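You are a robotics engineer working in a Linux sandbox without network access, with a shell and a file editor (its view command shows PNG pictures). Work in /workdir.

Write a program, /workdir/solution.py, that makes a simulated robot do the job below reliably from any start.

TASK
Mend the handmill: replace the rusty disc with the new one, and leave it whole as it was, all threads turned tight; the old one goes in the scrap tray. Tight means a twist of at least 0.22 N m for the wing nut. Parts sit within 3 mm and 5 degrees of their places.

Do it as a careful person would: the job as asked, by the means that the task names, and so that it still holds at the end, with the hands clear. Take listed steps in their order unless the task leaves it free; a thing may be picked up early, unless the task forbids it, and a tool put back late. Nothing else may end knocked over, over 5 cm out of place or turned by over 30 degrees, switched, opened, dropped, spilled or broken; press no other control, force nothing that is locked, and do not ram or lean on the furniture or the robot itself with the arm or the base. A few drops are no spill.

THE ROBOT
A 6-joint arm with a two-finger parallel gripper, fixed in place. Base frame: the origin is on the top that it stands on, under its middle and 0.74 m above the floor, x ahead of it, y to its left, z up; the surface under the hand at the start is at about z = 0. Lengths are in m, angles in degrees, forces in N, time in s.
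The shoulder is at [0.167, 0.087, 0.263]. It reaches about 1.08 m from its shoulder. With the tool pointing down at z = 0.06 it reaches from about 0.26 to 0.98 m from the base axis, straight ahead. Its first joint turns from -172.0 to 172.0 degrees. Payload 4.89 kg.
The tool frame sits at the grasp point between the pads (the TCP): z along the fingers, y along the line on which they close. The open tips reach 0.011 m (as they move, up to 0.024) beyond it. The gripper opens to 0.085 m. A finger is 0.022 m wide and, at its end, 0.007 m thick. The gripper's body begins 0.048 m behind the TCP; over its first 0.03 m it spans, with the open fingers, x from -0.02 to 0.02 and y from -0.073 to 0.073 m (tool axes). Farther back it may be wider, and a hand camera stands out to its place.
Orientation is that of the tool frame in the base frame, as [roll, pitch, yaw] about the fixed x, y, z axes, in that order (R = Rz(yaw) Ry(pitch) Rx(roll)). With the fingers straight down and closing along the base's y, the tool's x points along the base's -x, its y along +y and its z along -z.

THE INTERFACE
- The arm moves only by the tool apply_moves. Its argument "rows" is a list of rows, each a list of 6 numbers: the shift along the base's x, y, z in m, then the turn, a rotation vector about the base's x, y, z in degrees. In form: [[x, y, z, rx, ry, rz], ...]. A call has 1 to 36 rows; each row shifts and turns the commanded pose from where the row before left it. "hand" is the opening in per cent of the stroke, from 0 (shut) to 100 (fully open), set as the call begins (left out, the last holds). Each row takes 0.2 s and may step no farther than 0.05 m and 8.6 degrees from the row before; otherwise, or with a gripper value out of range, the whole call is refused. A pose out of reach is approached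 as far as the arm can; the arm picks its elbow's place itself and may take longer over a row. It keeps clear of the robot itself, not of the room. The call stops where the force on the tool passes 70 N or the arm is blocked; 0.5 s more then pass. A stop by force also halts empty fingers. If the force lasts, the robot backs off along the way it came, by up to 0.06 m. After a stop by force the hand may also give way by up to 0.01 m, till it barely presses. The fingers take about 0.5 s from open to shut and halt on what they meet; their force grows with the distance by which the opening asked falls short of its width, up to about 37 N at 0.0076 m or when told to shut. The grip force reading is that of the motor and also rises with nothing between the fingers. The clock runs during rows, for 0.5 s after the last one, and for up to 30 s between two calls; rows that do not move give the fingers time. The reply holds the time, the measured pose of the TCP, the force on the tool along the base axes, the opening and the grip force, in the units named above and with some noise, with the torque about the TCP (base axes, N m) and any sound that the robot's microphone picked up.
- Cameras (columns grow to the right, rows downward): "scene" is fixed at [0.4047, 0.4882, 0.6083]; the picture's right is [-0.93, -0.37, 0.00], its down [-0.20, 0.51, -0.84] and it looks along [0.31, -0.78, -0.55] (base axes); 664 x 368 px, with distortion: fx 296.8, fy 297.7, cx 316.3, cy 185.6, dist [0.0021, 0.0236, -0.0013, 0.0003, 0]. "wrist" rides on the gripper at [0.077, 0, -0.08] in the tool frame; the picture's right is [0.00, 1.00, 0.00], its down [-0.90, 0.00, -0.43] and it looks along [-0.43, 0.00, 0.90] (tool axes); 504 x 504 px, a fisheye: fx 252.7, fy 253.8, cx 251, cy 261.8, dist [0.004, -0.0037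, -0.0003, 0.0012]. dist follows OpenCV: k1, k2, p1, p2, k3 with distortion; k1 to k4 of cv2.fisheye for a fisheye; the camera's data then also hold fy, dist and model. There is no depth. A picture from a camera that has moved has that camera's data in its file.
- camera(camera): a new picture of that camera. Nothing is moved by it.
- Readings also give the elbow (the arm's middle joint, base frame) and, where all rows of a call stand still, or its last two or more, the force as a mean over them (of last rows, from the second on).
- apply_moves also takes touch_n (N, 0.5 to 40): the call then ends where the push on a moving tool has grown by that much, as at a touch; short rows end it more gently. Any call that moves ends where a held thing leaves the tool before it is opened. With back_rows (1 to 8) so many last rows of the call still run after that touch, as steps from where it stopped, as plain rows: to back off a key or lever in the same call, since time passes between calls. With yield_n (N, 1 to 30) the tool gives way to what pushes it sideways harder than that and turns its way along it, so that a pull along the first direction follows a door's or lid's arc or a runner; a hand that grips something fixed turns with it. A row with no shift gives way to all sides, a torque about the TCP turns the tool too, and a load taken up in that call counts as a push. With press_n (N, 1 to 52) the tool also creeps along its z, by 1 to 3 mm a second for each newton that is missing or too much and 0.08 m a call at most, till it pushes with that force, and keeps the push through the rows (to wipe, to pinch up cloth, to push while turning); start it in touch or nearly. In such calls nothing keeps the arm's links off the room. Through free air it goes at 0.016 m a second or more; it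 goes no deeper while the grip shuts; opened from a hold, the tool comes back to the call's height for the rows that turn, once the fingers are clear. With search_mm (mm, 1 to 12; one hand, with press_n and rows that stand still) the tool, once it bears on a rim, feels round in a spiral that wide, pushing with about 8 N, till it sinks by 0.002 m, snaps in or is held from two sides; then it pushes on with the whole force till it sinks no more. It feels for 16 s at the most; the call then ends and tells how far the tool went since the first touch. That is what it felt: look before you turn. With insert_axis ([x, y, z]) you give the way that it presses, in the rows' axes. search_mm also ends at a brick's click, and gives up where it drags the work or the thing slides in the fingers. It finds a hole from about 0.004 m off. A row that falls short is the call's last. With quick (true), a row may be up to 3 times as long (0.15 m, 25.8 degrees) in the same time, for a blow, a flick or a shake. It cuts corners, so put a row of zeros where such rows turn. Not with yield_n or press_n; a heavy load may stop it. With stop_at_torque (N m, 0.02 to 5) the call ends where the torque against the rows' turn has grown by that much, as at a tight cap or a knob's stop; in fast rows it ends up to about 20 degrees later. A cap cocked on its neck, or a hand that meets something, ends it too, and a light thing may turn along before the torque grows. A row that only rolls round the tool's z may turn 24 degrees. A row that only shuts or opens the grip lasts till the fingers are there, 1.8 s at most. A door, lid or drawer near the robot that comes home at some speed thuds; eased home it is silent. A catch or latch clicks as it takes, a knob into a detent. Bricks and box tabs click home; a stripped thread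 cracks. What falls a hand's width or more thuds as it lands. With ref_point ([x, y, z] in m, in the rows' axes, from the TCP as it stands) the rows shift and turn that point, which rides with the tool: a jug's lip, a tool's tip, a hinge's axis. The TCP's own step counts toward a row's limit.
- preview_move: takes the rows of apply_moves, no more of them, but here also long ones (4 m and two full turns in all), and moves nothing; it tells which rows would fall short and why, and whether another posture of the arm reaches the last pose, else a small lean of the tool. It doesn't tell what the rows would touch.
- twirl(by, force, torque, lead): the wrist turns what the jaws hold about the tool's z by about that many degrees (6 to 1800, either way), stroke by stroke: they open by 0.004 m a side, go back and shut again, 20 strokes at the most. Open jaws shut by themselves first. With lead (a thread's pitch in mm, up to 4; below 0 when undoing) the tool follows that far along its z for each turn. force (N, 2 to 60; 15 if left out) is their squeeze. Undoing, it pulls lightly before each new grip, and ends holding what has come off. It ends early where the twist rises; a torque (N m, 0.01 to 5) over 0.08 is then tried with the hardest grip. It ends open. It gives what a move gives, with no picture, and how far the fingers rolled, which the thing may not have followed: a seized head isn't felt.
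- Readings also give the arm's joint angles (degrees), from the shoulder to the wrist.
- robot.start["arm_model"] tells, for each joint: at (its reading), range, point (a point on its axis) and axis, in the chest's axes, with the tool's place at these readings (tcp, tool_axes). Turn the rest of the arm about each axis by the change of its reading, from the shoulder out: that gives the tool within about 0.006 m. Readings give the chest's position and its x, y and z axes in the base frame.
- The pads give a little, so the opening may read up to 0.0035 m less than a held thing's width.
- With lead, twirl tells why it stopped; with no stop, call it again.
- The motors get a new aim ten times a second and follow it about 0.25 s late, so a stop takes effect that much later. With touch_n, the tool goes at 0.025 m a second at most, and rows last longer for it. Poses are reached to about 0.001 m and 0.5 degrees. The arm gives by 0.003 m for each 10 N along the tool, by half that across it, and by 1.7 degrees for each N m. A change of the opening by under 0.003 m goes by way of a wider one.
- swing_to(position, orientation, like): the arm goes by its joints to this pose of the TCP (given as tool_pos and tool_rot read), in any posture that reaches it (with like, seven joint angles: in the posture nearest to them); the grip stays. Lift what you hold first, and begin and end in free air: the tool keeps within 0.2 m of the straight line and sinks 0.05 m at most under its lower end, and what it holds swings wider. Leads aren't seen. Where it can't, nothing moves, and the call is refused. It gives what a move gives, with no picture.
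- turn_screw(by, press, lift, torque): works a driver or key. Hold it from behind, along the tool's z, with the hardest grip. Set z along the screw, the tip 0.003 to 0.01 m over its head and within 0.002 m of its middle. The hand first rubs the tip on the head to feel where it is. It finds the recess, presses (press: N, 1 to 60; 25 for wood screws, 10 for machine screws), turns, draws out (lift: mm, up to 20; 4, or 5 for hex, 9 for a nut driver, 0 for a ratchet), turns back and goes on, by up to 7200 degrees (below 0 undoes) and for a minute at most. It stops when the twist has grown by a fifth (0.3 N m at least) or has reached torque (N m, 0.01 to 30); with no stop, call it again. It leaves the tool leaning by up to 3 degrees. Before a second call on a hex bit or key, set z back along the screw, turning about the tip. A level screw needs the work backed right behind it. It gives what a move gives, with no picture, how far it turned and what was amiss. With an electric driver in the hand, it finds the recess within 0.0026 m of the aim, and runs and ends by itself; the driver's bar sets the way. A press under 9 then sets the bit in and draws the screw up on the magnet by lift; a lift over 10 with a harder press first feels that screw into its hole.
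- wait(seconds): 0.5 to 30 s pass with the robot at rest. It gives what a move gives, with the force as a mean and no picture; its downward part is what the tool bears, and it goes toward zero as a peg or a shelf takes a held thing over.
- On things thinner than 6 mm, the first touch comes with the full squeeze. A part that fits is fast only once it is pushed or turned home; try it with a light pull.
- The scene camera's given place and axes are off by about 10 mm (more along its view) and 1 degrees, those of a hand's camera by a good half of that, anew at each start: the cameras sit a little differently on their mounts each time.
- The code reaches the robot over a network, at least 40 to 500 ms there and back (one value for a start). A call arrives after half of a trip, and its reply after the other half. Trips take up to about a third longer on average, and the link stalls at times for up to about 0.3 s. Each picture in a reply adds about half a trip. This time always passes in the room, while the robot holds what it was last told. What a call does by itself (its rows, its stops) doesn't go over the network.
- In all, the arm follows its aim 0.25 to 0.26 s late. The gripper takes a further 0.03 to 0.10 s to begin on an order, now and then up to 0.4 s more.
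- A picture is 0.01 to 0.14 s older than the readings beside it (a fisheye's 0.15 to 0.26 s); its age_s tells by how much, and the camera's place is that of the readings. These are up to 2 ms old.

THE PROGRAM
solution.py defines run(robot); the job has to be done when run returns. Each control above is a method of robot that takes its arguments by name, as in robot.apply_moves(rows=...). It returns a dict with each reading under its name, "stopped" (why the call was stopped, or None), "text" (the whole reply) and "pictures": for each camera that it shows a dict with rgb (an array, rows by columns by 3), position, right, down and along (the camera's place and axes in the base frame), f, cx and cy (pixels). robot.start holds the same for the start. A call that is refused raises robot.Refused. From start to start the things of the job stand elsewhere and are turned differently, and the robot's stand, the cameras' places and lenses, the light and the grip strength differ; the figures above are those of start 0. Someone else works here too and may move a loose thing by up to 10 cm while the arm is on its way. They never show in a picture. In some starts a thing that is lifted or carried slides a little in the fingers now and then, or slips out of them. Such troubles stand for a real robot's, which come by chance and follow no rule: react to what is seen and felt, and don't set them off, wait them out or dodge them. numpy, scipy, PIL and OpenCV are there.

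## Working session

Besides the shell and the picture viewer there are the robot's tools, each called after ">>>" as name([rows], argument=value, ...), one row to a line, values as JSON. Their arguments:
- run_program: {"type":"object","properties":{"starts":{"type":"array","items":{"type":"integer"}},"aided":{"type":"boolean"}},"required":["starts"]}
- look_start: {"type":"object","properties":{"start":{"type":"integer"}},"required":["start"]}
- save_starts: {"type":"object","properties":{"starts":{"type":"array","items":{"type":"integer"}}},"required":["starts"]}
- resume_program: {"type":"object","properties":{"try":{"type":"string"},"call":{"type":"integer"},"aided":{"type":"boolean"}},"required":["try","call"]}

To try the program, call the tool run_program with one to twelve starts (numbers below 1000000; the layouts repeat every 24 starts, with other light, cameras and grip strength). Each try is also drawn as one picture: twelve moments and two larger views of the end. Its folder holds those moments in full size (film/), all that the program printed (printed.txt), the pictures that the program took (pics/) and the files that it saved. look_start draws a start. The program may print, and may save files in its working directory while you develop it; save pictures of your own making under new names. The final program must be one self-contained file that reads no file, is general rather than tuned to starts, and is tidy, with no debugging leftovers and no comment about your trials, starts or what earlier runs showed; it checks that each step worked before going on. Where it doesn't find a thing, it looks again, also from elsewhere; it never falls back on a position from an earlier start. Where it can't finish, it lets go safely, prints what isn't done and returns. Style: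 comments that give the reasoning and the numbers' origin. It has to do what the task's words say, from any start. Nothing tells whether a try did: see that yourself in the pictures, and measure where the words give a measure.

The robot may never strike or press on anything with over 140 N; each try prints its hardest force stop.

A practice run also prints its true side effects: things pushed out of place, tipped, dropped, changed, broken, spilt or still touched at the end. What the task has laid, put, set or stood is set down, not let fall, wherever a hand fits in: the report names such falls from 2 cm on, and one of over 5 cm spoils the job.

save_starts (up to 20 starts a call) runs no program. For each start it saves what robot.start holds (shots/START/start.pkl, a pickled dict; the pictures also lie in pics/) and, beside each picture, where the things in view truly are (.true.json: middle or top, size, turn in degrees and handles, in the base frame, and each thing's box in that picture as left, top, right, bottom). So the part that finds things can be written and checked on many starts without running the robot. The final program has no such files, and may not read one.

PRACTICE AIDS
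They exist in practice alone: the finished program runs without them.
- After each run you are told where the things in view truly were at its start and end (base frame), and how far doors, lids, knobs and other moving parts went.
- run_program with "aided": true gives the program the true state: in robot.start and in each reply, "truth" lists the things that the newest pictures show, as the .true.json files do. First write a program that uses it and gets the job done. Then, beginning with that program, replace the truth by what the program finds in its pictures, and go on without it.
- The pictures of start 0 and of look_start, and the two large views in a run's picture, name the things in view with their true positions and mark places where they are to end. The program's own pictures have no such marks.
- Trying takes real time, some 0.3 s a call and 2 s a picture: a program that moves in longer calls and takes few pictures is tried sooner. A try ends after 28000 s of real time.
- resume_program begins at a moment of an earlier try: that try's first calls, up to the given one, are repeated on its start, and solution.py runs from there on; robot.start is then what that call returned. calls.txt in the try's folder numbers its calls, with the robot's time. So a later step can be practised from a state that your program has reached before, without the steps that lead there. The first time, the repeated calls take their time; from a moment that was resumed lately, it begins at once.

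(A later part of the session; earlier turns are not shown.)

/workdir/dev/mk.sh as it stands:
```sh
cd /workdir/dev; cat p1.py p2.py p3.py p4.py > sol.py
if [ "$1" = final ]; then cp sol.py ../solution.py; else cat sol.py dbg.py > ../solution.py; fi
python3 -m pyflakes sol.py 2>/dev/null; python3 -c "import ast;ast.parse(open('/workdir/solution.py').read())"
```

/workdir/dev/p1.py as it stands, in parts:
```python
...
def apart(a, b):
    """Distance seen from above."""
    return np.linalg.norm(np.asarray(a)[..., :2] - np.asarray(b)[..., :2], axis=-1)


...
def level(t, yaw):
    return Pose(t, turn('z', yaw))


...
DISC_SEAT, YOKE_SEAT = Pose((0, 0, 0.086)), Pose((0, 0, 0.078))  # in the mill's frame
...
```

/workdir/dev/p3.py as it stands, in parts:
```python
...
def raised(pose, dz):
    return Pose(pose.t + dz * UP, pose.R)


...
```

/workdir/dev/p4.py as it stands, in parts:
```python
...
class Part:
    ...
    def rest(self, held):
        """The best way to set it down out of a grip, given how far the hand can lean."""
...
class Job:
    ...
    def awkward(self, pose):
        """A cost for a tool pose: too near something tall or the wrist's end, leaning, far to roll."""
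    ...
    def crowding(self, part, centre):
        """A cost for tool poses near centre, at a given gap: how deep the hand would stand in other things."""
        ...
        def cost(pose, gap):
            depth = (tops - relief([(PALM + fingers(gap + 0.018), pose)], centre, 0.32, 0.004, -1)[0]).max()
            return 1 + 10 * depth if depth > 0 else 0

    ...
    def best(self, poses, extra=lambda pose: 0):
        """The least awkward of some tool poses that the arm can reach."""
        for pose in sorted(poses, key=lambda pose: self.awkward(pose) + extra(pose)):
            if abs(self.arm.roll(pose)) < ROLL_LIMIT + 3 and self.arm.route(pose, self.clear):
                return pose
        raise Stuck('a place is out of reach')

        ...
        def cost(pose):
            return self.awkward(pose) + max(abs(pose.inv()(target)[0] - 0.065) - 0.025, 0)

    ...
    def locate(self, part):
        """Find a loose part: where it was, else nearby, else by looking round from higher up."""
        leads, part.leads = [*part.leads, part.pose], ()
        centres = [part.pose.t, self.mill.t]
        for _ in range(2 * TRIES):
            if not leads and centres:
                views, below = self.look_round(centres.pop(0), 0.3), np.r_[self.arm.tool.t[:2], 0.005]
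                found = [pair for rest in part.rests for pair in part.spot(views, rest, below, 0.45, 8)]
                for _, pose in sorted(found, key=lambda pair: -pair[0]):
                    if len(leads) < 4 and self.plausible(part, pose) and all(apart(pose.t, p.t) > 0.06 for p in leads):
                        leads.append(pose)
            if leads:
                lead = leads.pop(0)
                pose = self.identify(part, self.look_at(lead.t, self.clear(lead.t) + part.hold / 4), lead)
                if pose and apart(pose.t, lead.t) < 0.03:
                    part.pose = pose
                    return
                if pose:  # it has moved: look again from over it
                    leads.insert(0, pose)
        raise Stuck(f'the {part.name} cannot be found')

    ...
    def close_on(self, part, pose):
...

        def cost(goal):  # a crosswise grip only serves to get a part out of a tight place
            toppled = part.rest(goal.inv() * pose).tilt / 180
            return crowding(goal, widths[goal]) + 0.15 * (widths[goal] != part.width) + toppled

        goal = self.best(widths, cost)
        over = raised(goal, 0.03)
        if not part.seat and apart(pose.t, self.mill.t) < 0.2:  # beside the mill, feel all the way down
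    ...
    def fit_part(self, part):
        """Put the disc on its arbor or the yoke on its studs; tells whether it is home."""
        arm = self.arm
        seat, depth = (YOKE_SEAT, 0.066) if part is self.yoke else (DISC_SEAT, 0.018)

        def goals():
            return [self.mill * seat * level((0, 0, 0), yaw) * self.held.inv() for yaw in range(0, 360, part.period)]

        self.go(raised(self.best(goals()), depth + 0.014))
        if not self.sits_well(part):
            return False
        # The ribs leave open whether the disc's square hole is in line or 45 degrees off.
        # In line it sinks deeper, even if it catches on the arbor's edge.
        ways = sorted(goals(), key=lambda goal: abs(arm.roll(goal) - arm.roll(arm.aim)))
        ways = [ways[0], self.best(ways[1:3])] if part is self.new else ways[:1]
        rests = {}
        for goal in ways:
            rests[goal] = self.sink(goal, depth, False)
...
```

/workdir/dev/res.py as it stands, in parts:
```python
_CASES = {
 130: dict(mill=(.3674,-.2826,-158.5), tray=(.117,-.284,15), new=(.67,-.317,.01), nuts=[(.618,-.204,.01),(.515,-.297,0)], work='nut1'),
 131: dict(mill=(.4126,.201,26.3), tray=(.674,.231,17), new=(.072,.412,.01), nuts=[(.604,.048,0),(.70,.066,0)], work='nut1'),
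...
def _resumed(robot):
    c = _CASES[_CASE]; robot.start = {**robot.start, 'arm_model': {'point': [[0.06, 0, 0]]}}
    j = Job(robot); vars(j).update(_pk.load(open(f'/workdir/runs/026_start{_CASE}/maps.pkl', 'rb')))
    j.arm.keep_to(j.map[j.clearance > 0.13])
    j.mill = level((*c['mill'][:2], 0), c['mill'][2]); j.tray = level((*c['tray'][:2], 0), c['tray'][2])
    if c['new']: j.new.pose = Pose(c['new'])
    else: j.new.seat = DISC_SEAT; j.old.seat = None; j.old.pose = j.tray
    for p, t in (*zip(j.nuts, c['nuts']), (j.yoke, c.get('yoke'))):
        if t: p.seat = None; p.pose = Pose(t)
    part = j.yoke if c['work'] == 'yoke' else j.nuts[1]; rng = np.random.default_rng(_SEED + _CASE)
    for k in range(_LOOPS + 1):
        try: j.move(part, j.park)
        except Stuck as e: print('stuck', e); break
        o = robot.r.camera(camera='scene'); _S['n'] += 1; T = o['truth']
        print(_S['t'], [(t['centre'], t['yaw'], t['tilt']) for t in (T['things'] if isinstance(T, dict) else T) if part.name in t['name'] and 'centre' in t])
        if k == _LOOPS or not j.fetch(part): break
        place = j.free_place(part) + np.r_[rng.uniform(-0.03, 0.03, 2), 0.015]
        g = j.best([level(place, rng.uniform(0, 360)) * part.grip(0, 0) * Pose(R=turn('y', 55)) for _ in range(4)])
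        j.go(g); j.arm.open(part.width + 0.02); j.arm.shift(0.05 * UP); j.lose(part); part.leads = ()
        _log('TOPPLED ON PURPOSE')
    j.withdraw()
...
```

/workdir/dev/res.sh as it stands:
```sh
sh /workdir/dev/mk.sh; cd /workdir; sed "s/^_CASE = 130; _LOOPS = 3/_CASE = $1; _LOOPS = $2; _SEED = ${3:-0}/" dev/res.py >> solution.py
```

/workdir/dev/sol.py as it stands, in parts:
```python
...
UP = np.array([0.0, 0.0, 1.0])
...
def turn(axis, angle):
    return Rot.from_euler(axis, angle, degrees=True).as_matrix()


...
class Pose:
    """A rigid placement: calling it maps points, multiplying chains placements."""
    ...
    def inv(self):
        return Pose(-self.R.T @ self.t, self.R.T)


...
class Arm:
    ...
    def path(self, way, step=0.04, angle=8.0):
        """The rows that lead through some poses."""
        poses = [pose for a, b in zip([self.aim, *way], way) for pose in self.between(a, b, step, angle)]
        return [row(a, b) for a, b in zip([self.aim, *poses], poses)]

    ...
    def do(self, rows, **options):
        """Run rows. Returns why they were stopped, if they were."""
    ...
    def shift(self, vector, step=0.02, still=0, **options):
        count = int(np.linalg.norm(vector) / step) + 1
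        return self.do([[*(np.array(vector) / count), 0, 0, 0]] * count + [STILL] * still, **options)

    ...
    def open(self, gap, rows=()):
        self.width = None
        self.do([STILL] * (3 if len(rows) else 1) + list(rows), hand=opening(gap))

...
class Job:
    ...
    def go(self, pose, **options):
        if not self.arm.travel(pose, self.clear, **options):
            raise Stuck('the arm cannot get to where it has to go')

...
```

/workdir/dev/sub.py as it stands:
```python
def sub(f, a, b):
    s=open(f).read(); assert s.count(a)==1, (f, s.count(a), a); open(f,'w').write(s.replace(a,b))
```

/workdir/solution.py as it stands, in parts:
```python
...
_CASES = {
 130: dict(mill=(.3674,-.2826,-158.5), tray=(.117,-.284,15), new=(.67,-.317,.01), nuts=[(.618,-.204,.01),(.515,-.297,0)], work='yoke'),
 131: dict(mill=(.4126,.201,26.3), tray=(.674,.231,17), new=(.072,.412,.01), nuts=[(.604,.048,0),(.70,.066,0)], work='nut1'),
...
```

```bash
cd /workdir; tail -12 runs/031_start130/log.txt | cut -c1-330; sh dev/res.sh 130 0; sed -i "s/nuts=\[(.618,-.204,.01),(.515,-.297,0)\], work='nut1'/nuts=[(.618,-.204,.01),(.515,-.297,0)], yoke=(.499,-.059,0), work='yoke'/" solution.py; tail -3 runs/031_start130/calls.txt | cut -c1-200
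```

```text
  #22 363s locate.look_at.travel n5 dz65.7 rz3  -> [ 489.3 -117.3  195.4] j-5.6 F[ 0.6 -0.8  0.3] T[-0.01, 0.0, -0.03] g24.0/0 
  #25 365s locate.look_at.travel n6 dz-48.9 rz0  -> [526.7 -45.  147.3] j5.1 F[-0.6 -0.2 -0.4] T[0.02, 0.0, 0.02] g23.5/0 
365s make_out: <454.4 -53.7 -0.5 y59.9 t0.0> 0.85
365s locate: yoke <454.4 -53.7 -0.5 y59.9 t0.0> err [ 0.4  0.3 -0.5] yaw -0.1 truetilt 0
  #29 368s take.close_on.travel n4 dz-32.0 rz-3 hand=30.6 -> [454.7 -53.6 114.6] j2.1 F[ 0.  -0.1  0.2] T[0.03, 0.0, -0.01] g26.2/0 
  #30 370s take.close_on.feel_down n7 dz-30.0 rz0 touch=5 -> [454.5 -53.5  84.2] j2.1 F[-0.8  0.2 -0.7] T[0.0, 0.04, 0.0] g25.8/0 
  #31 371s take.close_on.grip n3 dz0.0 rz0 hand=0 -> [454.4 -53.4  84.2] j2.1 F[-0.2  0.4  0.6] T[-0.03, 0.04, 0.02] g7.4/29 
371s close_on: yoke True
  #32 374s take n10 dz72.0 rz0  -> [454.4 -53.5 156.1] j2.1 F[ 0.4 -0.4 -3.4] T[-0.01, -0.02, -0.02] g7.4/29 
374s take: yoke True
374s free_place: [453. -54.   0.]
  #35 376s travel n24 dz-56.6 rz50  -> [453.6 -54.6 250.6] j-1.6 F[-0.2  0.8 -1.2] T[0.0, 0.02, 0.03] g0.0/24 stopped in row 7: the held thing left the tool; the commanded pose is now the measured one
223 374.0 s preview_move
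224 374.1 s preview_move
225 376.1 s apply_moves
```

>>> resume_program(try="031_start130", call=225, aided=true)

```text
start 130: the program ran to its end; ended at 485 s after 80 calls; force stops 0; side effects: none; picture: runs/032_start130/film.png
truly, at the start (base frame, m): handmill body middle [0.371, -0.293, 0.07], turned -158.0 degrees; new disc middle [0.67, -0.317, 0.023], turned 24.0 degrees; mill yoke middle [0.368, -0.283, 0.117], turned -158.0 degrees; wing nut middle [0.427, -0.26, 0.14], turned -158.0 degrees; wing nut middle [0.308, -0.307, 0.14], turned -158.0 degrees; rusty disc middle [0.368, -0.283, 0.099], turned -158.0 degrees; scrap tray top [0.117, -0.284, 0.004], turned -165.0 degrees; mill leaflet middle [0.089, -0.579, 0.133], turned 180.0 degrees; scrap tray middle [0.117, -0.284, 0.014], turned -165.0 degrees
truly, at the end (base frame, m): handmill body middle [0.371, -0.292, 0.07], turned -159.0 degrees; new disc middle [0.67, -0.317, 0.023], turned 24.0 degrees; mill yoke middle [0.367, -0.282, 0.117], turned -159.0 degrees; wing nut middle [0.618, -0.205, 0.022], turned -136.0 degrees; wing nut middle [0.515, -0.298, 0.012], turned 24.0 degrees; rusty disc middle [0.367, -0.283, 0.099], turned -159.0 degrees; scrap tray top [0.117, -0.284, 0.004], turned -165.0 degrees; mill parts board middle [0.727, -0.252, 0.005], turned -155.0 degrees
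stuck the yoke cannot be found
t 485.4 calls 80
```

```bash
cd /workdir; grep -vE "make_out|look_at" runs/032_start130/log.txt | cut -c1-250 | head -70
```

```text
  #8 390s locate.look_round.travel n17 dz153.7 rz101  -> [499.  -59.2 299.8] j-130.0 F[ 0.1 -0.7 -0.6] T[0.01, -0.04, 0.05] g0.0/24 
  #11 393s locate.look_round.travel n12 dz0.0 rz-85  -> [498.9 -59.1 300. ] j-45.1 F[-0.1  0.2 -0.2] T[0.01, -0.02, -0.03] g0.0/24 
  #14 397s locate.look_round.travel n13 dz0.0 rz-90  -> [499.4 -59.1 299.7] j45.0 F[ 0.2 -0.3 -0.3] T[0.0, -0.01, -0.01] g0.0/24 
  #17 400s locate.look_round.travel n12 dz0.1 rz-85  -> [499.4 -59.2 299.8] j130.4 F[-0.2 -0.9  0.4] T[-0.01, 0.03, 0.0] g0.0/24 
  #44 433s locate.look_round.travel n6 dz83.8 rz39  -> [ 367.4 -282.6  300.5] j-130.0 F[ 0.7  0.  -0.3] T[-0.02, 0.02, 0.01] g0.0/24 
  #47 436s locate.look_round.travel n12 dz-0.1 rz-85  -> [ 367.4 -282.2  300.3] j-45.2 F[ 0.2  0.3 -0.5] T[0.02, 0.01, -0.01] g0.0/23 
  #50 440s locate.look_round.travel n13 dz-0.1 rz-90  -> [ 367.5 -282.2  299.9] j45.2 F[ 0.7 -0.7 -0.1] T[0.01, 0.01, 0.02] g0.0/24 
  #53 443s locate.look_round.travel n12 dz0.0 rz-85  -> [ 367.1 -282.4  299.7] j130.4 F[ 0.  -0.9 -0.5] T[0.03, 0.0, 0.01] g0.0/23 
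480s locate RAISED Stuck the yoke cannot be found
480s move RAISED Stuck the yoke cannot be found
  #79 484s withdraw.open n1 dz0.0 rz0 hand=18.8 -> [383.  -19.1 146.1] j96.8 F[ 0.  -0.  -0.2] T[-0.04, 0.02, 0.0] g16.3/0 
  #80 485s withdraw n6 dz153.8 rz-3  -> [448.8 -78.9 299.8] j96.7 F[ 0.6  0.4 -0.9] T[-0.01, -0.01, -0.02] g16.3/0 
485s withdraw:  
```

```bash
cd /workdir; python3 - <<'E'
import sys; sys.path.insert(0,'dev')
from sub import sub
sub('dev/res.py',"""        j.go(g); j.arm.open(part.width + 0.02);""","""        try:
            if part is j.yoke:
                f = (j.arm.aim * j.held); j.arm.shift(-0.066 * UP); f = (j.arm.aim * j.held); s = rng.choice([-1, 1])
                j.arm.do(j.arm.path([f * Pose(R=turn('x', a * s)) * j.held.inv() for a in (10, 20, 30)]))
            else: j.go(g)
        except Slipped: pass
        j.arm.open(part.width + 0.02);""")
sub('dev/res.py',"nuts=[(.618,-.204,.01),(.515,-.297,0)], work='nut1'","nuts=[(.618,-.204,.01),(.515,-.297,0)], work='yoke'")
E
sh dev/res.sh 130 2
```

```text
(no output)
```

>>> resume_program(try="026_start130", call=190, aided=true)

```text
start 130: the program ran to its end; ended at 455 s after 116 calls; force stops 0; side effects: none; picture: runs/033_start130/film.png
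truly, at the start (base frame, m): handmill body middle [0.371, -0.293, 0.07], turned -158.0 degrees; new disc middle [0.67, -0.317, 0.023], turned 24.0 degrees; mill yoke middle [0.368, -0.283, 0.117], turned -158.0 degrees; wing nut middle [0.427, -0.26, 0.14], turned -158.0 degrees; wing nut middle [0.308, -0.307, 0.14], turned -158.0 degrees; rusty disc middle [0.368, -0.283, 0.099], turned -158.0 degrees; scrap tray top [0.117, -0.284, 0.004], turned -165.0 degrees; mill leaflet middle [0.089, -0.579, 0.133], turned 180.0 degrees; scrap tray middle [0.117, -0.284, 0.014], turned -165.0 degrees
truly, at the end (base frame, m): handmill body middle [0.371, -0.292, 0.07], turned -159.0 degrees; new disc middle [0.67, -0.317, 0.023], turned 24.0 degrees; mill yoke middle [0.419, -0.034, 0.013], turned -120.0 degrees; wing nut middle [0.618, -0.205, 0.022], turned -136.0 degrees; wing nut middle [0.515, -0.298, 0.012], turned 24.0 degrees; rusty disc middle [0.367, -0.283, 0.099], turned -159.0 degrees; scrap tray top [0.117, -0.284, 0.004], turned -165.0 degrees; mill parts board middle [0.727, -0.252, 0.005], turned -155.0 degrees; scrap tray middle [0.117, -0.284, 0.014], turned -165.0 degrees
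360.6 [([0.453, -0.053, 0.039], -120.0, 0)]
428.2 [([0.453, -0.054, 0.039], -120.0, 0)]
stuck a place is out of reach
t 454.6 calls 116
```

```bash
cd /workdir; sed -n '/TOPPLED/,$p' runs/033_start130/log.txt | grep -vE "make_out|look_at|free_place" | cut -c1-230 | head -60
```

```text
TOPPLED ON PURPOSE
386s locate: yoke <449.9 -50.7 10.7 y60.3 t87.0> err [ 0.8 -0.9 -0.3] yaw 0.3 truetilt 88
  #48 391s take.close_on.travel n11 dz-86.0 rz-2 hand=30.6 -> [519.9 -90.2  60.7] j0.4 F[ 0.  -0.7  0.7] T[0.01, 0.02, 0.0] g26.5/0 
  #49 393s take.close_on.feel_down n7 dz-30.0 rz0 touch=5 -> [520.1 -90.6  30.7] j0.4 F[ 1.5 -0.2 -0.5] T[-0.02, 0.01, 0.01] g26.5/0 
  #50 395s take.close_on.grip n3 dz0.0 rz0 hand=0 -> [520.1 -90.6  30.5] j0.4 F[ 0.1 -0.1  0.4] T[0.01, -0.01, 0.0] g7.4/28 
395s close_on: yoke True
  #51 397s take n10 dz72.0 rz0  -> [519.5 -90.5 102.6] j0.6 F[-0.7  0.4 -3.1] T[-0.04, -0.06, 0.0] g6.1/28 
397s take: yoke False
397s sits_well: yoke False held <10.8 -0.3 84.6 y90.1 t161.8> share 0.77 held:err [ 2.2 -1.7 -0.5] yaw -0.6 truetilt 76
  #55 403s park.set_down.travel n18 dz9.5 rz-0  -> [439.1 -45.7 111.9] j2.8 F[ 1.   0.1 -2.8] T[0.04, 0.03, 0.01] g6.1/29 
  #56 405s park.set_down.feel_down n13 dz-50.0 rz0 touch=3 -> [439.9 -46.1  87.2] j2.8 F[-0.3 -1.1 -3.5] T[0.05, 0.01, 0.02] g6.1/28 stopped in row 8: TOUCH
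  #57 406s park.set_down.let_go.open n1 dz0.0 rz0 hand=28.2 -> [439.9 -46.1  87.3] j2.8 F[-0.3  0.1 -0.2] T[0.01, 0.02, 0.01] g24.2/0 
  #58 407s park.set_down.let_go n3 dz45.0 rz0  -> [439.3 -46.2 131.6] j2.7 F[0.2 1.4 0.8] T[-0.02, 0.03, 0.01] g24.2/0 
407s set_down: yoke True
407s park: yoke True
411s locate: yoke <453.7 -53.8 -0.5 y60.2 t0.0> err [ 0.7  0.2 -0.5] yaw 0.2 truetilt 0
  #67 414s take.close_on.travel n6 dz-80.6 rz-2 hand=30.6 -> [453.8 -53.4 115.6] j2.0 F[ 0.3 -0.6  0.7] T[-0.03, -0.01, -0.01] g26.0/0 
  #68 416s take.close_on.feel_down n7 dz-30.0 rz0 touch=5 -> [453.4 -53.4  84.9] j2.0 F[ 1.1 -0.2  0. ] T[-0.01, 0.03, -0.01] g26.0/0 
  #69 418s take.close_on.grip n3 dz0.0 rz0 hand=0 -> [453.5 -53.4  85. ] j2.0 F[-0.  -0.2  0.1] T[-0.02, -0.03, -0.05] g7.7/29 
418s close_on: yoke True
  #70 420s take n10 dz72.0 rz0  -> [453.6 -53.6 156.8] j2.0 F[ 0.1 -0.5 -2.7] T[-0.02, 0.03, -0.02] g7.7/28 
420s take: yoke True
420s sits_well: yoke True held <0.2 -0.0 85.5 y90.0 t180.0> share 0.80 held:err [ 0.7  0.3 -0.7] yaw 0.6 truetilt 0
  #74 423s park.set_down.travel n7 dz-43.2 rz-0  -> [453.1 -53.4 113.4] j2.4 F[-0.5 -0.2 -3. ] T[0.02, -0.04, -0.02] g7.7/29 
  #75 426s park.set_down.feel_down n13 dz-50.0 rz0 touch=3 -> [453.6 -54.2  85. ] j2.3 F[ 1.   0.6 -2.7] T[0.0, -0.01, -0.01] g7.7/29 stopped in row 10: TOUCH
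  #76 427s park.set_down.let_go.open n1 dz0.0 rz0 hand=28.2 -> [453.6 -54.2  85.1] j2.3 F[-0.1 -0.  -0.4] T[-0.02, -0.03, 0.0] g23.6/0 
  #77 428s park.set_down.let_go n3 dz45.0 rz0  -> [453.6 -54.7 129.7] j2.2 F[-0.3 -0.7  0. ] T[-0.05, -0.02, 0.05] g24.1/0 
428s set_down: yoke True
428s park: yoke True
428s move: yoke 
432s locate: yoke <453.7 -53.8 -0.5 y59.8 t0.0> err [ 0.7  0.2 -0.5] yaw -0.2 truetilt 0
  #87 435s take.close_on.travel n7 dz-80.4 rz-3 hand=30.6 -> [454.4 -54.1 114.4] j2.5 F[ 0.2 -0.1 -0.1] T[-0.01, 0.03, 0.02] g26.0/0 
  #88 437s take.close_on.feel_down n7 dz-30.0 rz0 touch=5 -> [453.9 -54.   84.3] j2.4 F[0.3 0.8 0.4] T[0.0, -0.01, 0.01] g26.0/0 
  #89 439s take.close_on.grip n3 dz0.0 rz0 hand=0 -> [454.  -54.   84.3] j2.4 F[ 0.1 -0.1  0.2] T[0.01, 0.0, -0.02] g7.5/29 
439s close_on: yoke True
  #90 441s take n10 dz72.0 rz0  -> [453.9 -54.5 155.8] j2.4 F[ 0.3  0.1 -2.5] T[0.01, -0.03, 0.02] g7.5/29 
441s take: yoke True
  #92 443s  n4 dz-66.0 rz0  -> [453.9 -54.4  90.1] j2.3 F[ 0.7  0.2 -2.1] T[-0.01, -0.01, 0.02] g7.5/29 
  #93 445s  n6 dz-11.0 rz-0  -> [423.4 -36.8  82.6] j3.2 F[ 0.4 -0.7 -1.7] T[0.07, 0.05, 0.01] g7.5/29 out of reach, approached as far as the arm can: row 6 (row 6: the arm would meet the robot's body; short by 0.007 m and 5.0 deg
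  #94 446s open n1 dz0.0 rz0 hand=32.9 -> [423.4 -36.8  82.6] j3.2 F[-0.1  0.3 -0.4] T[-0.02, -0.02, 0.0] g27.6/0 
  #95 447s  n3 dz50.0 rz0  -> [423.2 -36.8  85.5] j3.2 F[ 0.1  0.1 -0.1] T[0.01, -0.01, -0.05] g27.8/0 out of reach, approached as far as the arm can: row 1 (row 1: the arm would meet the robot's body; short by 0.014 m and 0.0 deg
  #96 448s lose.open n1 dz0.0 rz0 hand=30.6 -> [423.2 -36.8  85.5] j3.2 F[ 0.  0. -0.] T[0.02, -0.01, 0.01] g26.0/0 
448s lose: yoke [([0.419, -0.034, 0.013], -120.0, 88)]
TOPPLED ON PURPOSE
448s locate: yoke <452.3 -52.9 11.3 y60.1 t87.0> err [-0.4  0.5  0.4] yaw 0.1 truetilt 88
  #106 preview take.close_on.best.route n4 would fall short: row 1, 2, 3, 4 (row 1: the arm would meet the robot's body; short by 0.04 m and 0.0 degrees;
  #107 preview take.close_on.best.route n8 would fall short: row 1, 6, 7, 8 (row 1: the arm would meet the robot's body; short by 0.04 m and 0.0 degrees;
  #108 preview take.close_on.best.route n8 would fall short: row 1, 6, 7, 8 (row 1: the arm would meet the robot's body; short by 0.04 m and 0.0 degrees;
  #109 preview take.close_on.best.route n4 would fall short: row 1 (row 1: the arm would meet the robot's body; short by 0.04 m and 0.0 degrees; another 
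  #110 preview take.close_on.best.route n8 would fall short: row 1 (row 1: the arm would meet the robot's body; short by 0.04 m and 0.0 degrees; another 
  #111 preview take.close_on.best.route n8 would fall short: row 1 (row 1: the arm would meet the robot's body; short by 0.04 m and 0.0 degrees; another 
  #112 preview take.close_on.best.route n7 would fall short: row 1 (row 1: the arm would meet the robot's body; short by 0.04 m and 0.0 degrees; another 
  #113 preview take.close_on.best.route n9 would fall short: row 1 (row 1: the arm would meet the robot's body; short by 0.04 m and 0.0 degrees; another 
  #114 preview take.close_on.best.route n9 would fall short: row 1 (row 1: the arm would meet the robot's body; short by 0.04 m and 0.0 degrees; another 
448s close_on RAISED Stuck a place is out of reach
448s take RAISED Stuck a place is out of reach
448s move RAISED Stuck a place is out of reach
  #115 454s withdraw.open n1 dz0.0 rz0 hand=49.4 -> [423.2 -36.8  85.4] j3.2 F[-0.2 -0.3 -0.1] T[0.0, -0.01, 0.01] g42.0/0 
  #116 455s withdraw n7 dz214.5 rz-0  -> [423.2 -36.8  85.4] j3.2 F[-0.4 -0.1  0. ] T[-0.04, 0.01, -0.01] g42.0/0 out of reach, approached as far as the arm can: row 1 (row 1: the arm would meet the robot's body; short by 0.038 m 
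455s withdraw:  
```

```bash
cd /workdir; sh dev/res.sh 122 0
```

```text
(no output)
```

>>> resume_program(try="026_start122", call=454, aided=true)

```text
start 122: the program ran to its end; ended at 814 s after 64 calls; force stops 6, the hardest at 104 N; side effects: cm worn was dropped, not set down; picture: runs/034_start122/film.png
truly, at the start (base frame, m): handmill body middle [0.164, 0.495, 0.07], turned 45.0 degrees; new disc middle [0.041, 0.358, 0.013], turned 9.0 degrees; mill yoke middle [0.171, 0.488, 0.117], turned 45.0 degrees; wing nut middle [0.126, 0.443, 0.14], turned 45.0 degrees; wing nut middle [0.217, 0.533, 0.14], turned 45.0 degrees; rusty disc middle [0.171, 0.488, 0.099], turned 45.0 degrees; scrap tray top [0.333, 0.689, 0.004], turned 18.0 degrees
truly, at the end (base frame, m): handmill body middle [0.113, 0.486, 0.07], turned 63.0 degrees; new disc middle [0.151, 0.382, 0.033], turned -1.0 degrees; mill yoke middle [0.415, 0.464, 0.039], turned 0.0 degrees; wing nut middle [0.484, 0.609, 0.012], turned 120.0 degrees; wing nut middle [0.24, 0.283, 0.012], turned 79.0 degrees; rusty disc middle [0.287, 0.717, 0.031], turned 49.0 degrees; scrap tray top [0.332, 0.691, 0.004], turned 18.0 degrees; scrap tray middle [0.332, 0.691, 0.014], turned 18.0 degrees
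810.0 [([0.484, 0.609, 0.012], 120.0, 0), ([0.24, 0.283, 0.012], 79.0, 0)]
t 814.3 calls 64
```

```bash
cd /workdir; cat runs/034_start122/log.txt | grep -vE "look_at|free_place|look_round" | cut -c1-200 | head -50
```

```text
726s make_out: <135.7 553.6 13.0 y99.3 t90.0> 0.19
726s make_out: <131.6 548.9 13.2 y0.7 t90.0> 0.27
726s make_out: <186.7 401.0 28.5 y115.2 t180.0> 0.17
753s make_out: <238.6 287.2 5.9 y98.6 t0.0> 0.79
753s locate: wing nut <238.6 287.2 5.9 y98.6 t0.0> err [-0.4  2.2  5.9] yaw -0.4 truetilt 0
  #27 757s take.close_on.travel n9 dz-140.1 rz30 hand=70.6 -> [235.4 287.2  62.9] j26.2 F[ 0.5 -0.5 -0.3] T[0.01, 0.01, -0.03] g59.6/0 stops so far: 6, the hardest at 104 N
  #28 760s take.close_on.feel_down n7 dz-30.0 rz0 touch=5 -> [237.8 288.1  31.5] j26.1 F[ 0.1 -0.4  1.1] T[0.0, 0.02, 0.01] g59.6/0 stops so far: 6, the hardest at 104 N
  #29 761s take.close_on.grip n3 dz0.0 rz0 hand=35.3 -> [237.8 288.1  31.7] j26.1 F[-0.1  0.1  0.6] T[-0.05, 0.01, 0.02] g41.8/34 stops so far: 6, the hardest at 104 N
761s close_on: wing nut True
  #30 763s take n4 dz30.0 rz0  -> [237.7 288.1  61.4] j26.1 F[0.4 0.8 1. ] T[0.01, 0.0, 0.0] g41.8/33 stops so far: 6, the hardest at 104 N
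763s take: wing nut True
763s sits_well: wing nut True held <-0.7 0.0 31.4 y90.0 t180.0> share 0.55 held:err [ 0.4  0.2 -0. ] yaw -0.2 truetilt 4
  #34 767s park.set_down.travel n34 dz-2.3 rz1  -> [241.8 296.7 207.1] j26.2 F[-0.5 -0.7  0.7] T[0.01, 0.04, 0.02] g29.9/0 heard: thud stops so far: 6, the hardest at 104 N stopped in row 8: the held 
767s set_down RAISED Slipped 
767s park RAISED Slipped 
  #35 768s lose.open n1 dz0.0 rz0 hand=70.6 -> [241.7 296.6 206.9] j26.3 F[-0.3 -0.   0. ] T[0.02, 0.01, 0.01] g59.5/0 stops so far: 6, the hardest at 104 N
768s lose: wing nut [([0.484, 0.608, 0.012], 122.0, 0), ([0.237, 0.294, 0.012], 100.0, 0)]
773s make_out: <236.2 294.1 5.9 y100.6 t0.0> 0.77
773s locate: wing nut <236.2 294.1 5.9 y100.6 t0.0> err [-0.8  0.1  5.9] yaw 0.6 truetilt 0
  #45 777s take.close_on.travel n7 dz-139.7 rz-5 hand=70.6 -> [235.5 295.   62.8] j25.8 F[ 0.2 -0.5  0.6] T[-0.01, 0.03, -0.01] g59.5/0 stops so far: 6, the hardest at 104 N
  #46 779s take.close_on.feel_down n7 dz-30.0 rz0 touch=5 -> [236.  294.5  31.3] j25.7 F[-0.3  0.7 -0.7] T[0.01, 0.02, -0.02] g59.5/0 stops so far: 6, the hardest at 104 N
  #47 781s take.close_on.grip n3 dz0.0 rz0 hand=35.3 -> [236.  294.5  31.4] j25.7 F[-0.3  0.1  0.1] T[0.0, 0.0, 0.04] g41.9/33 stops so far: 6, the hardest at 104 N
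781s close_on: wing nut True
  #48 783s take n4 dz30.0 rz0  -> [236.1 294.2  61.5] j25.6 F[ 0.6  0.7 -0.3] T[-0.02, 0.02, 0.02] g41.9/33 stops so far: 6, the hardest at 104 N
783s take: wing nut True
783s sits_well: wing nut True held <-0.2 0.0 29.5 y90.0 t180.0> share 0.69 held:err [-0.7 -0.8  2. ] yaw 0.5 truetilt 3
  #52 792s park.set_down.travel n34 dz-4.3 rz-1  -> [475.  609.2  57. ] j35.4 F[-0.5 -0.5 -0.8] T[0.02, 0.05, -0.01] g41.9/33 stops so far: 6, the hardest at 104 N
  #53 794s park.set_down.feel_down n13 dz-50.0 rz0 touch=3 -> [475.1 608.5  45.9] j35.4 F[ 0.1 -0.8 -0.1] T[0.01, 0.04, 0.02] g41.9/33 stops so far: 6, the hardest at 104 N stopped in row 5: TOUCH
794s set_down: wing nut False
  #54 795s park n4 dz60.0 rz0  -> [474.5 609.6 105.4] j35.5 F[ 0.3  1.  -0.8] T[0.02, 0.01, -0.03] g41.9/33 stops so far: 6, the hardest at 104 N
795s sits_well: wing nut False held <-0.2 0.0 31.7 y90.0 t180.0> share 0.78 held:err [-0.4 -0.4 -1.3] yaw 0.8 truetilt 2
  #58 805s park.set_down.travel n33 dz-46.2 rz-20  -> [240.7 283.2  59.4] j44.0 F[ 1.1  0.5 -0.8] T[0.02, 0.0, -0.03] g41.9/33 stops so far: 6, the hardest at 104 N
  #59 807s park.set_down.feel_down n13 dz-50.0 rz0 touch=3 -> [239.6 283.5  30.7] j44.1 F[-0.3 -0.3  0.7] T[0.01, 0.0, -0.02] g41.9/32 stops so far: 6, the hardest at 104 N stopped in row 9: TOUCH
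  #60 809s park.set_down.let_go.open n1 dz0.0 rz0 hand=68.2 -> [239.6 283.5  30.8] j44.1 F[ 0.4 -0.1 -0.2] T[0.0, 0.01, -0.02] g58.4/0 stops so far: 6, the hardest at 104 N
  #61 810s park.set_down.let_go n3 dz45.0 rz0  -> [240.7 282.1  76. ] j43.8 F[ 0.2 -0.3  0.1] T[0.01, -0.04, 0.03] g58.4/0 stops so far: 6, the hardest at 104 N
810s set_down: wing nut True
810s park: wing nut True
810s move: wing nut 
  #63 812s withdraw.open n1 dz0.0 rz0 hand=87.5 -> [240.6 282.1  75.7] j43.9 F[-0.2  0.1 -0.1] T[0.03, 0.02, 0.0] g74.3/0 stops so far: 6, the hardest at 104 N
  #64 814s withdraw n8 dz224.3 rz8  -> [295.  390.3 300.6] j44.7 F[ 0.6  0.7 -0.8] T[-0.02, 0.04, -0.04] g74.3/0 stops so far: 6, the hardest at 104 N
814s withdraw:  
```

```bash
cd /workdir; grep -m2 "stops so far" runs/034_start122/log.txt | cut -c1-200; cd dev; python3 - <<'E'
from sub import sub
sub('p4.py','''                if pose and apart(pose.t, lead.t) < 0.03:
                    part.pose = pose
                    return
''','''                if pose and apart(pose.t, lead.t) < 0.03:  # half a turn doesn't show, so keep track of it
                    part.pose = pose * level((0, 0, 0), 180 * (pose.R[:, 0] @ part.pose.R[:, 0] < 0))
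                    return
''')
sub('p4.py','''        def cost(goal):  # a crosswise grip only serves to get a part out of a tight place
            toppled = part.rest(goal.inv() * pose).tilt / 180
            return crowding(goal, widths[goal]) + 0.15 * (widths[goal] != part.width) + toppled
''','''        def cost(goal):
            crosswise = widths[goal] != part.width  # only serves to get a part out of a tight place
            toppled = part.rest(goal.inv() * pose).tilt / 180
            later = self.awkward(self.mill * YOKE_SEAT * pose.inv() * goal) if part is self.yoke else 0
            return crowding(goal, widths[goal]) + 0.15 * crosswise + toppled + later
''')
sub('p4.py','''        self.go(raised(self.best(goals()), depth + 0.014))
''','''        def reversed_yoke(goal):  # it fits either way, but goes back as it was if the hand has room
            return 0.05 * (part is self.yoke and (goal * self.held).R[:, 0] @ self.mill.R[:, 0] < 0)

        self.go(raised(self.best(goals(), reversed_yoke), depth + 0.014))
''')
E
sh mk.sh; awk 'length>112{print FILENAME":"FNR": "length": "$0}' p1.py p2.py p3.py p4.py | cut -c1-200
```

```text
  #2 724s locate.look_at.travel n19 dz-119.9 rz23  -> [187.3 461.6 200.8] j-150.6 F[ 0.   0.3 -0.4] T[-0.01, -0.01, 0.03] g59.6/0 stops so far: 6, the hardest at 104 N
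  #5 726s locate.look_at.travel n4 dz0.1 rz-0  -> [149.4 532.3 199.9] j-142.8 F[ 0.5 -0.2 -0.6] T[-0.02, -0.01, -0.04] g59.6/0 stops so far: 6, the hardest at 104 N
p1.py:155: 114:     depth, _, look = trace(np.r_[centre[:2], 9 * side], rays / np.linalg.norm(rays, axis=2, keepdims=True), scene)
p2.py:152: 115:     links = [box((-16, 16), (side * (inner + 4), side * (inner + 24)), (-50, tip - 24), VAGUE) for side in (-1, 1)]
p3.py:151: 120:                 self.aim = Pose(self.aim.t + step[:3], Rot.from_rotvec(step[3:], degrees=True).as_matrix() @ self.aim.R)
p3.py:170: 113:             if self.leant or stopped and 'held thing' not in stopped:  # never push on: ease off, leave more room
p4.py:43: 126:         found = spot(views, [(self.colour, [(self.solids, rest)])], centre, half, self.cell * (0.8 + 1.6 * half), yaws, count)
p4.py:72: 118:     return Part('wing nut', NUT, steel, height=0.024, widths=(0.042, 0.015), hold=0.0255, perch=NUT_FREE, cell=0.0012,
p4.py:83: 119:     return Part(name, DISC, colour, height=0.026, widths=(0.032, 0.032), hold=0.034, perch=0.093, period=45, seat=seat)
p4.py:238: 124:                 guess = spot(views, [(steel, parts)], self.mill.t, 0.13, 0.003, self.mill.yaw + np.arange(-45, 46, 3))[0][1]
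p4.py:239: 120:                 pose, share = max((pose, share), fit(views, parts, guess, (5, 5, 0, 0, 0, 3)), key=lambda pair: pair[1])
p4.py:248: 118:             views = self.look_at(self.tray.t, height, (0,)) if height < 0.36 else self.look_round(self.mill.t, height)
p4.py:293: 119:                     if len(leads) < 4 and self.plausible(part, pose) and all(apart(pose.t, p.t) > 0.06 for p in leads):
p4.py:333: 115:         self.held = Pose(arm.tool.inv()(pose.t) * (1, 0, 1), goal.R.T @ pose.R)  # the fingers centre and square it
p4.py:378: 114:             lacks.append(3 * (size + {self.yoke: 0.13, self.new: 0.09}.get(other, 0.06) - apart(self.map, place)))
p4.py:415: 115:                 way = turn('z', np.interp(arm.swing(self.tray.t), (-110, -90), (50, 0))) @ arm.outward(self.tray.t)
p4.py:418: 122:             poses = [min((place * level((0, 0, 0), yaw) * self.held.inv() for yaw in range(0, 360, 30)), key=self.awkward)
p4.py:446: 116:             part.seat = self.mill.inv() * level(np.r_[part.pose.t[:2], NUT_FREE], part.pose.yaw)  # back on its stud
p4.py:646: 117:             return [self.mill * seat * level((0, 0, 0), yaw) * self.held.inv() for yaw in range(0, 360, part.period)]
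```

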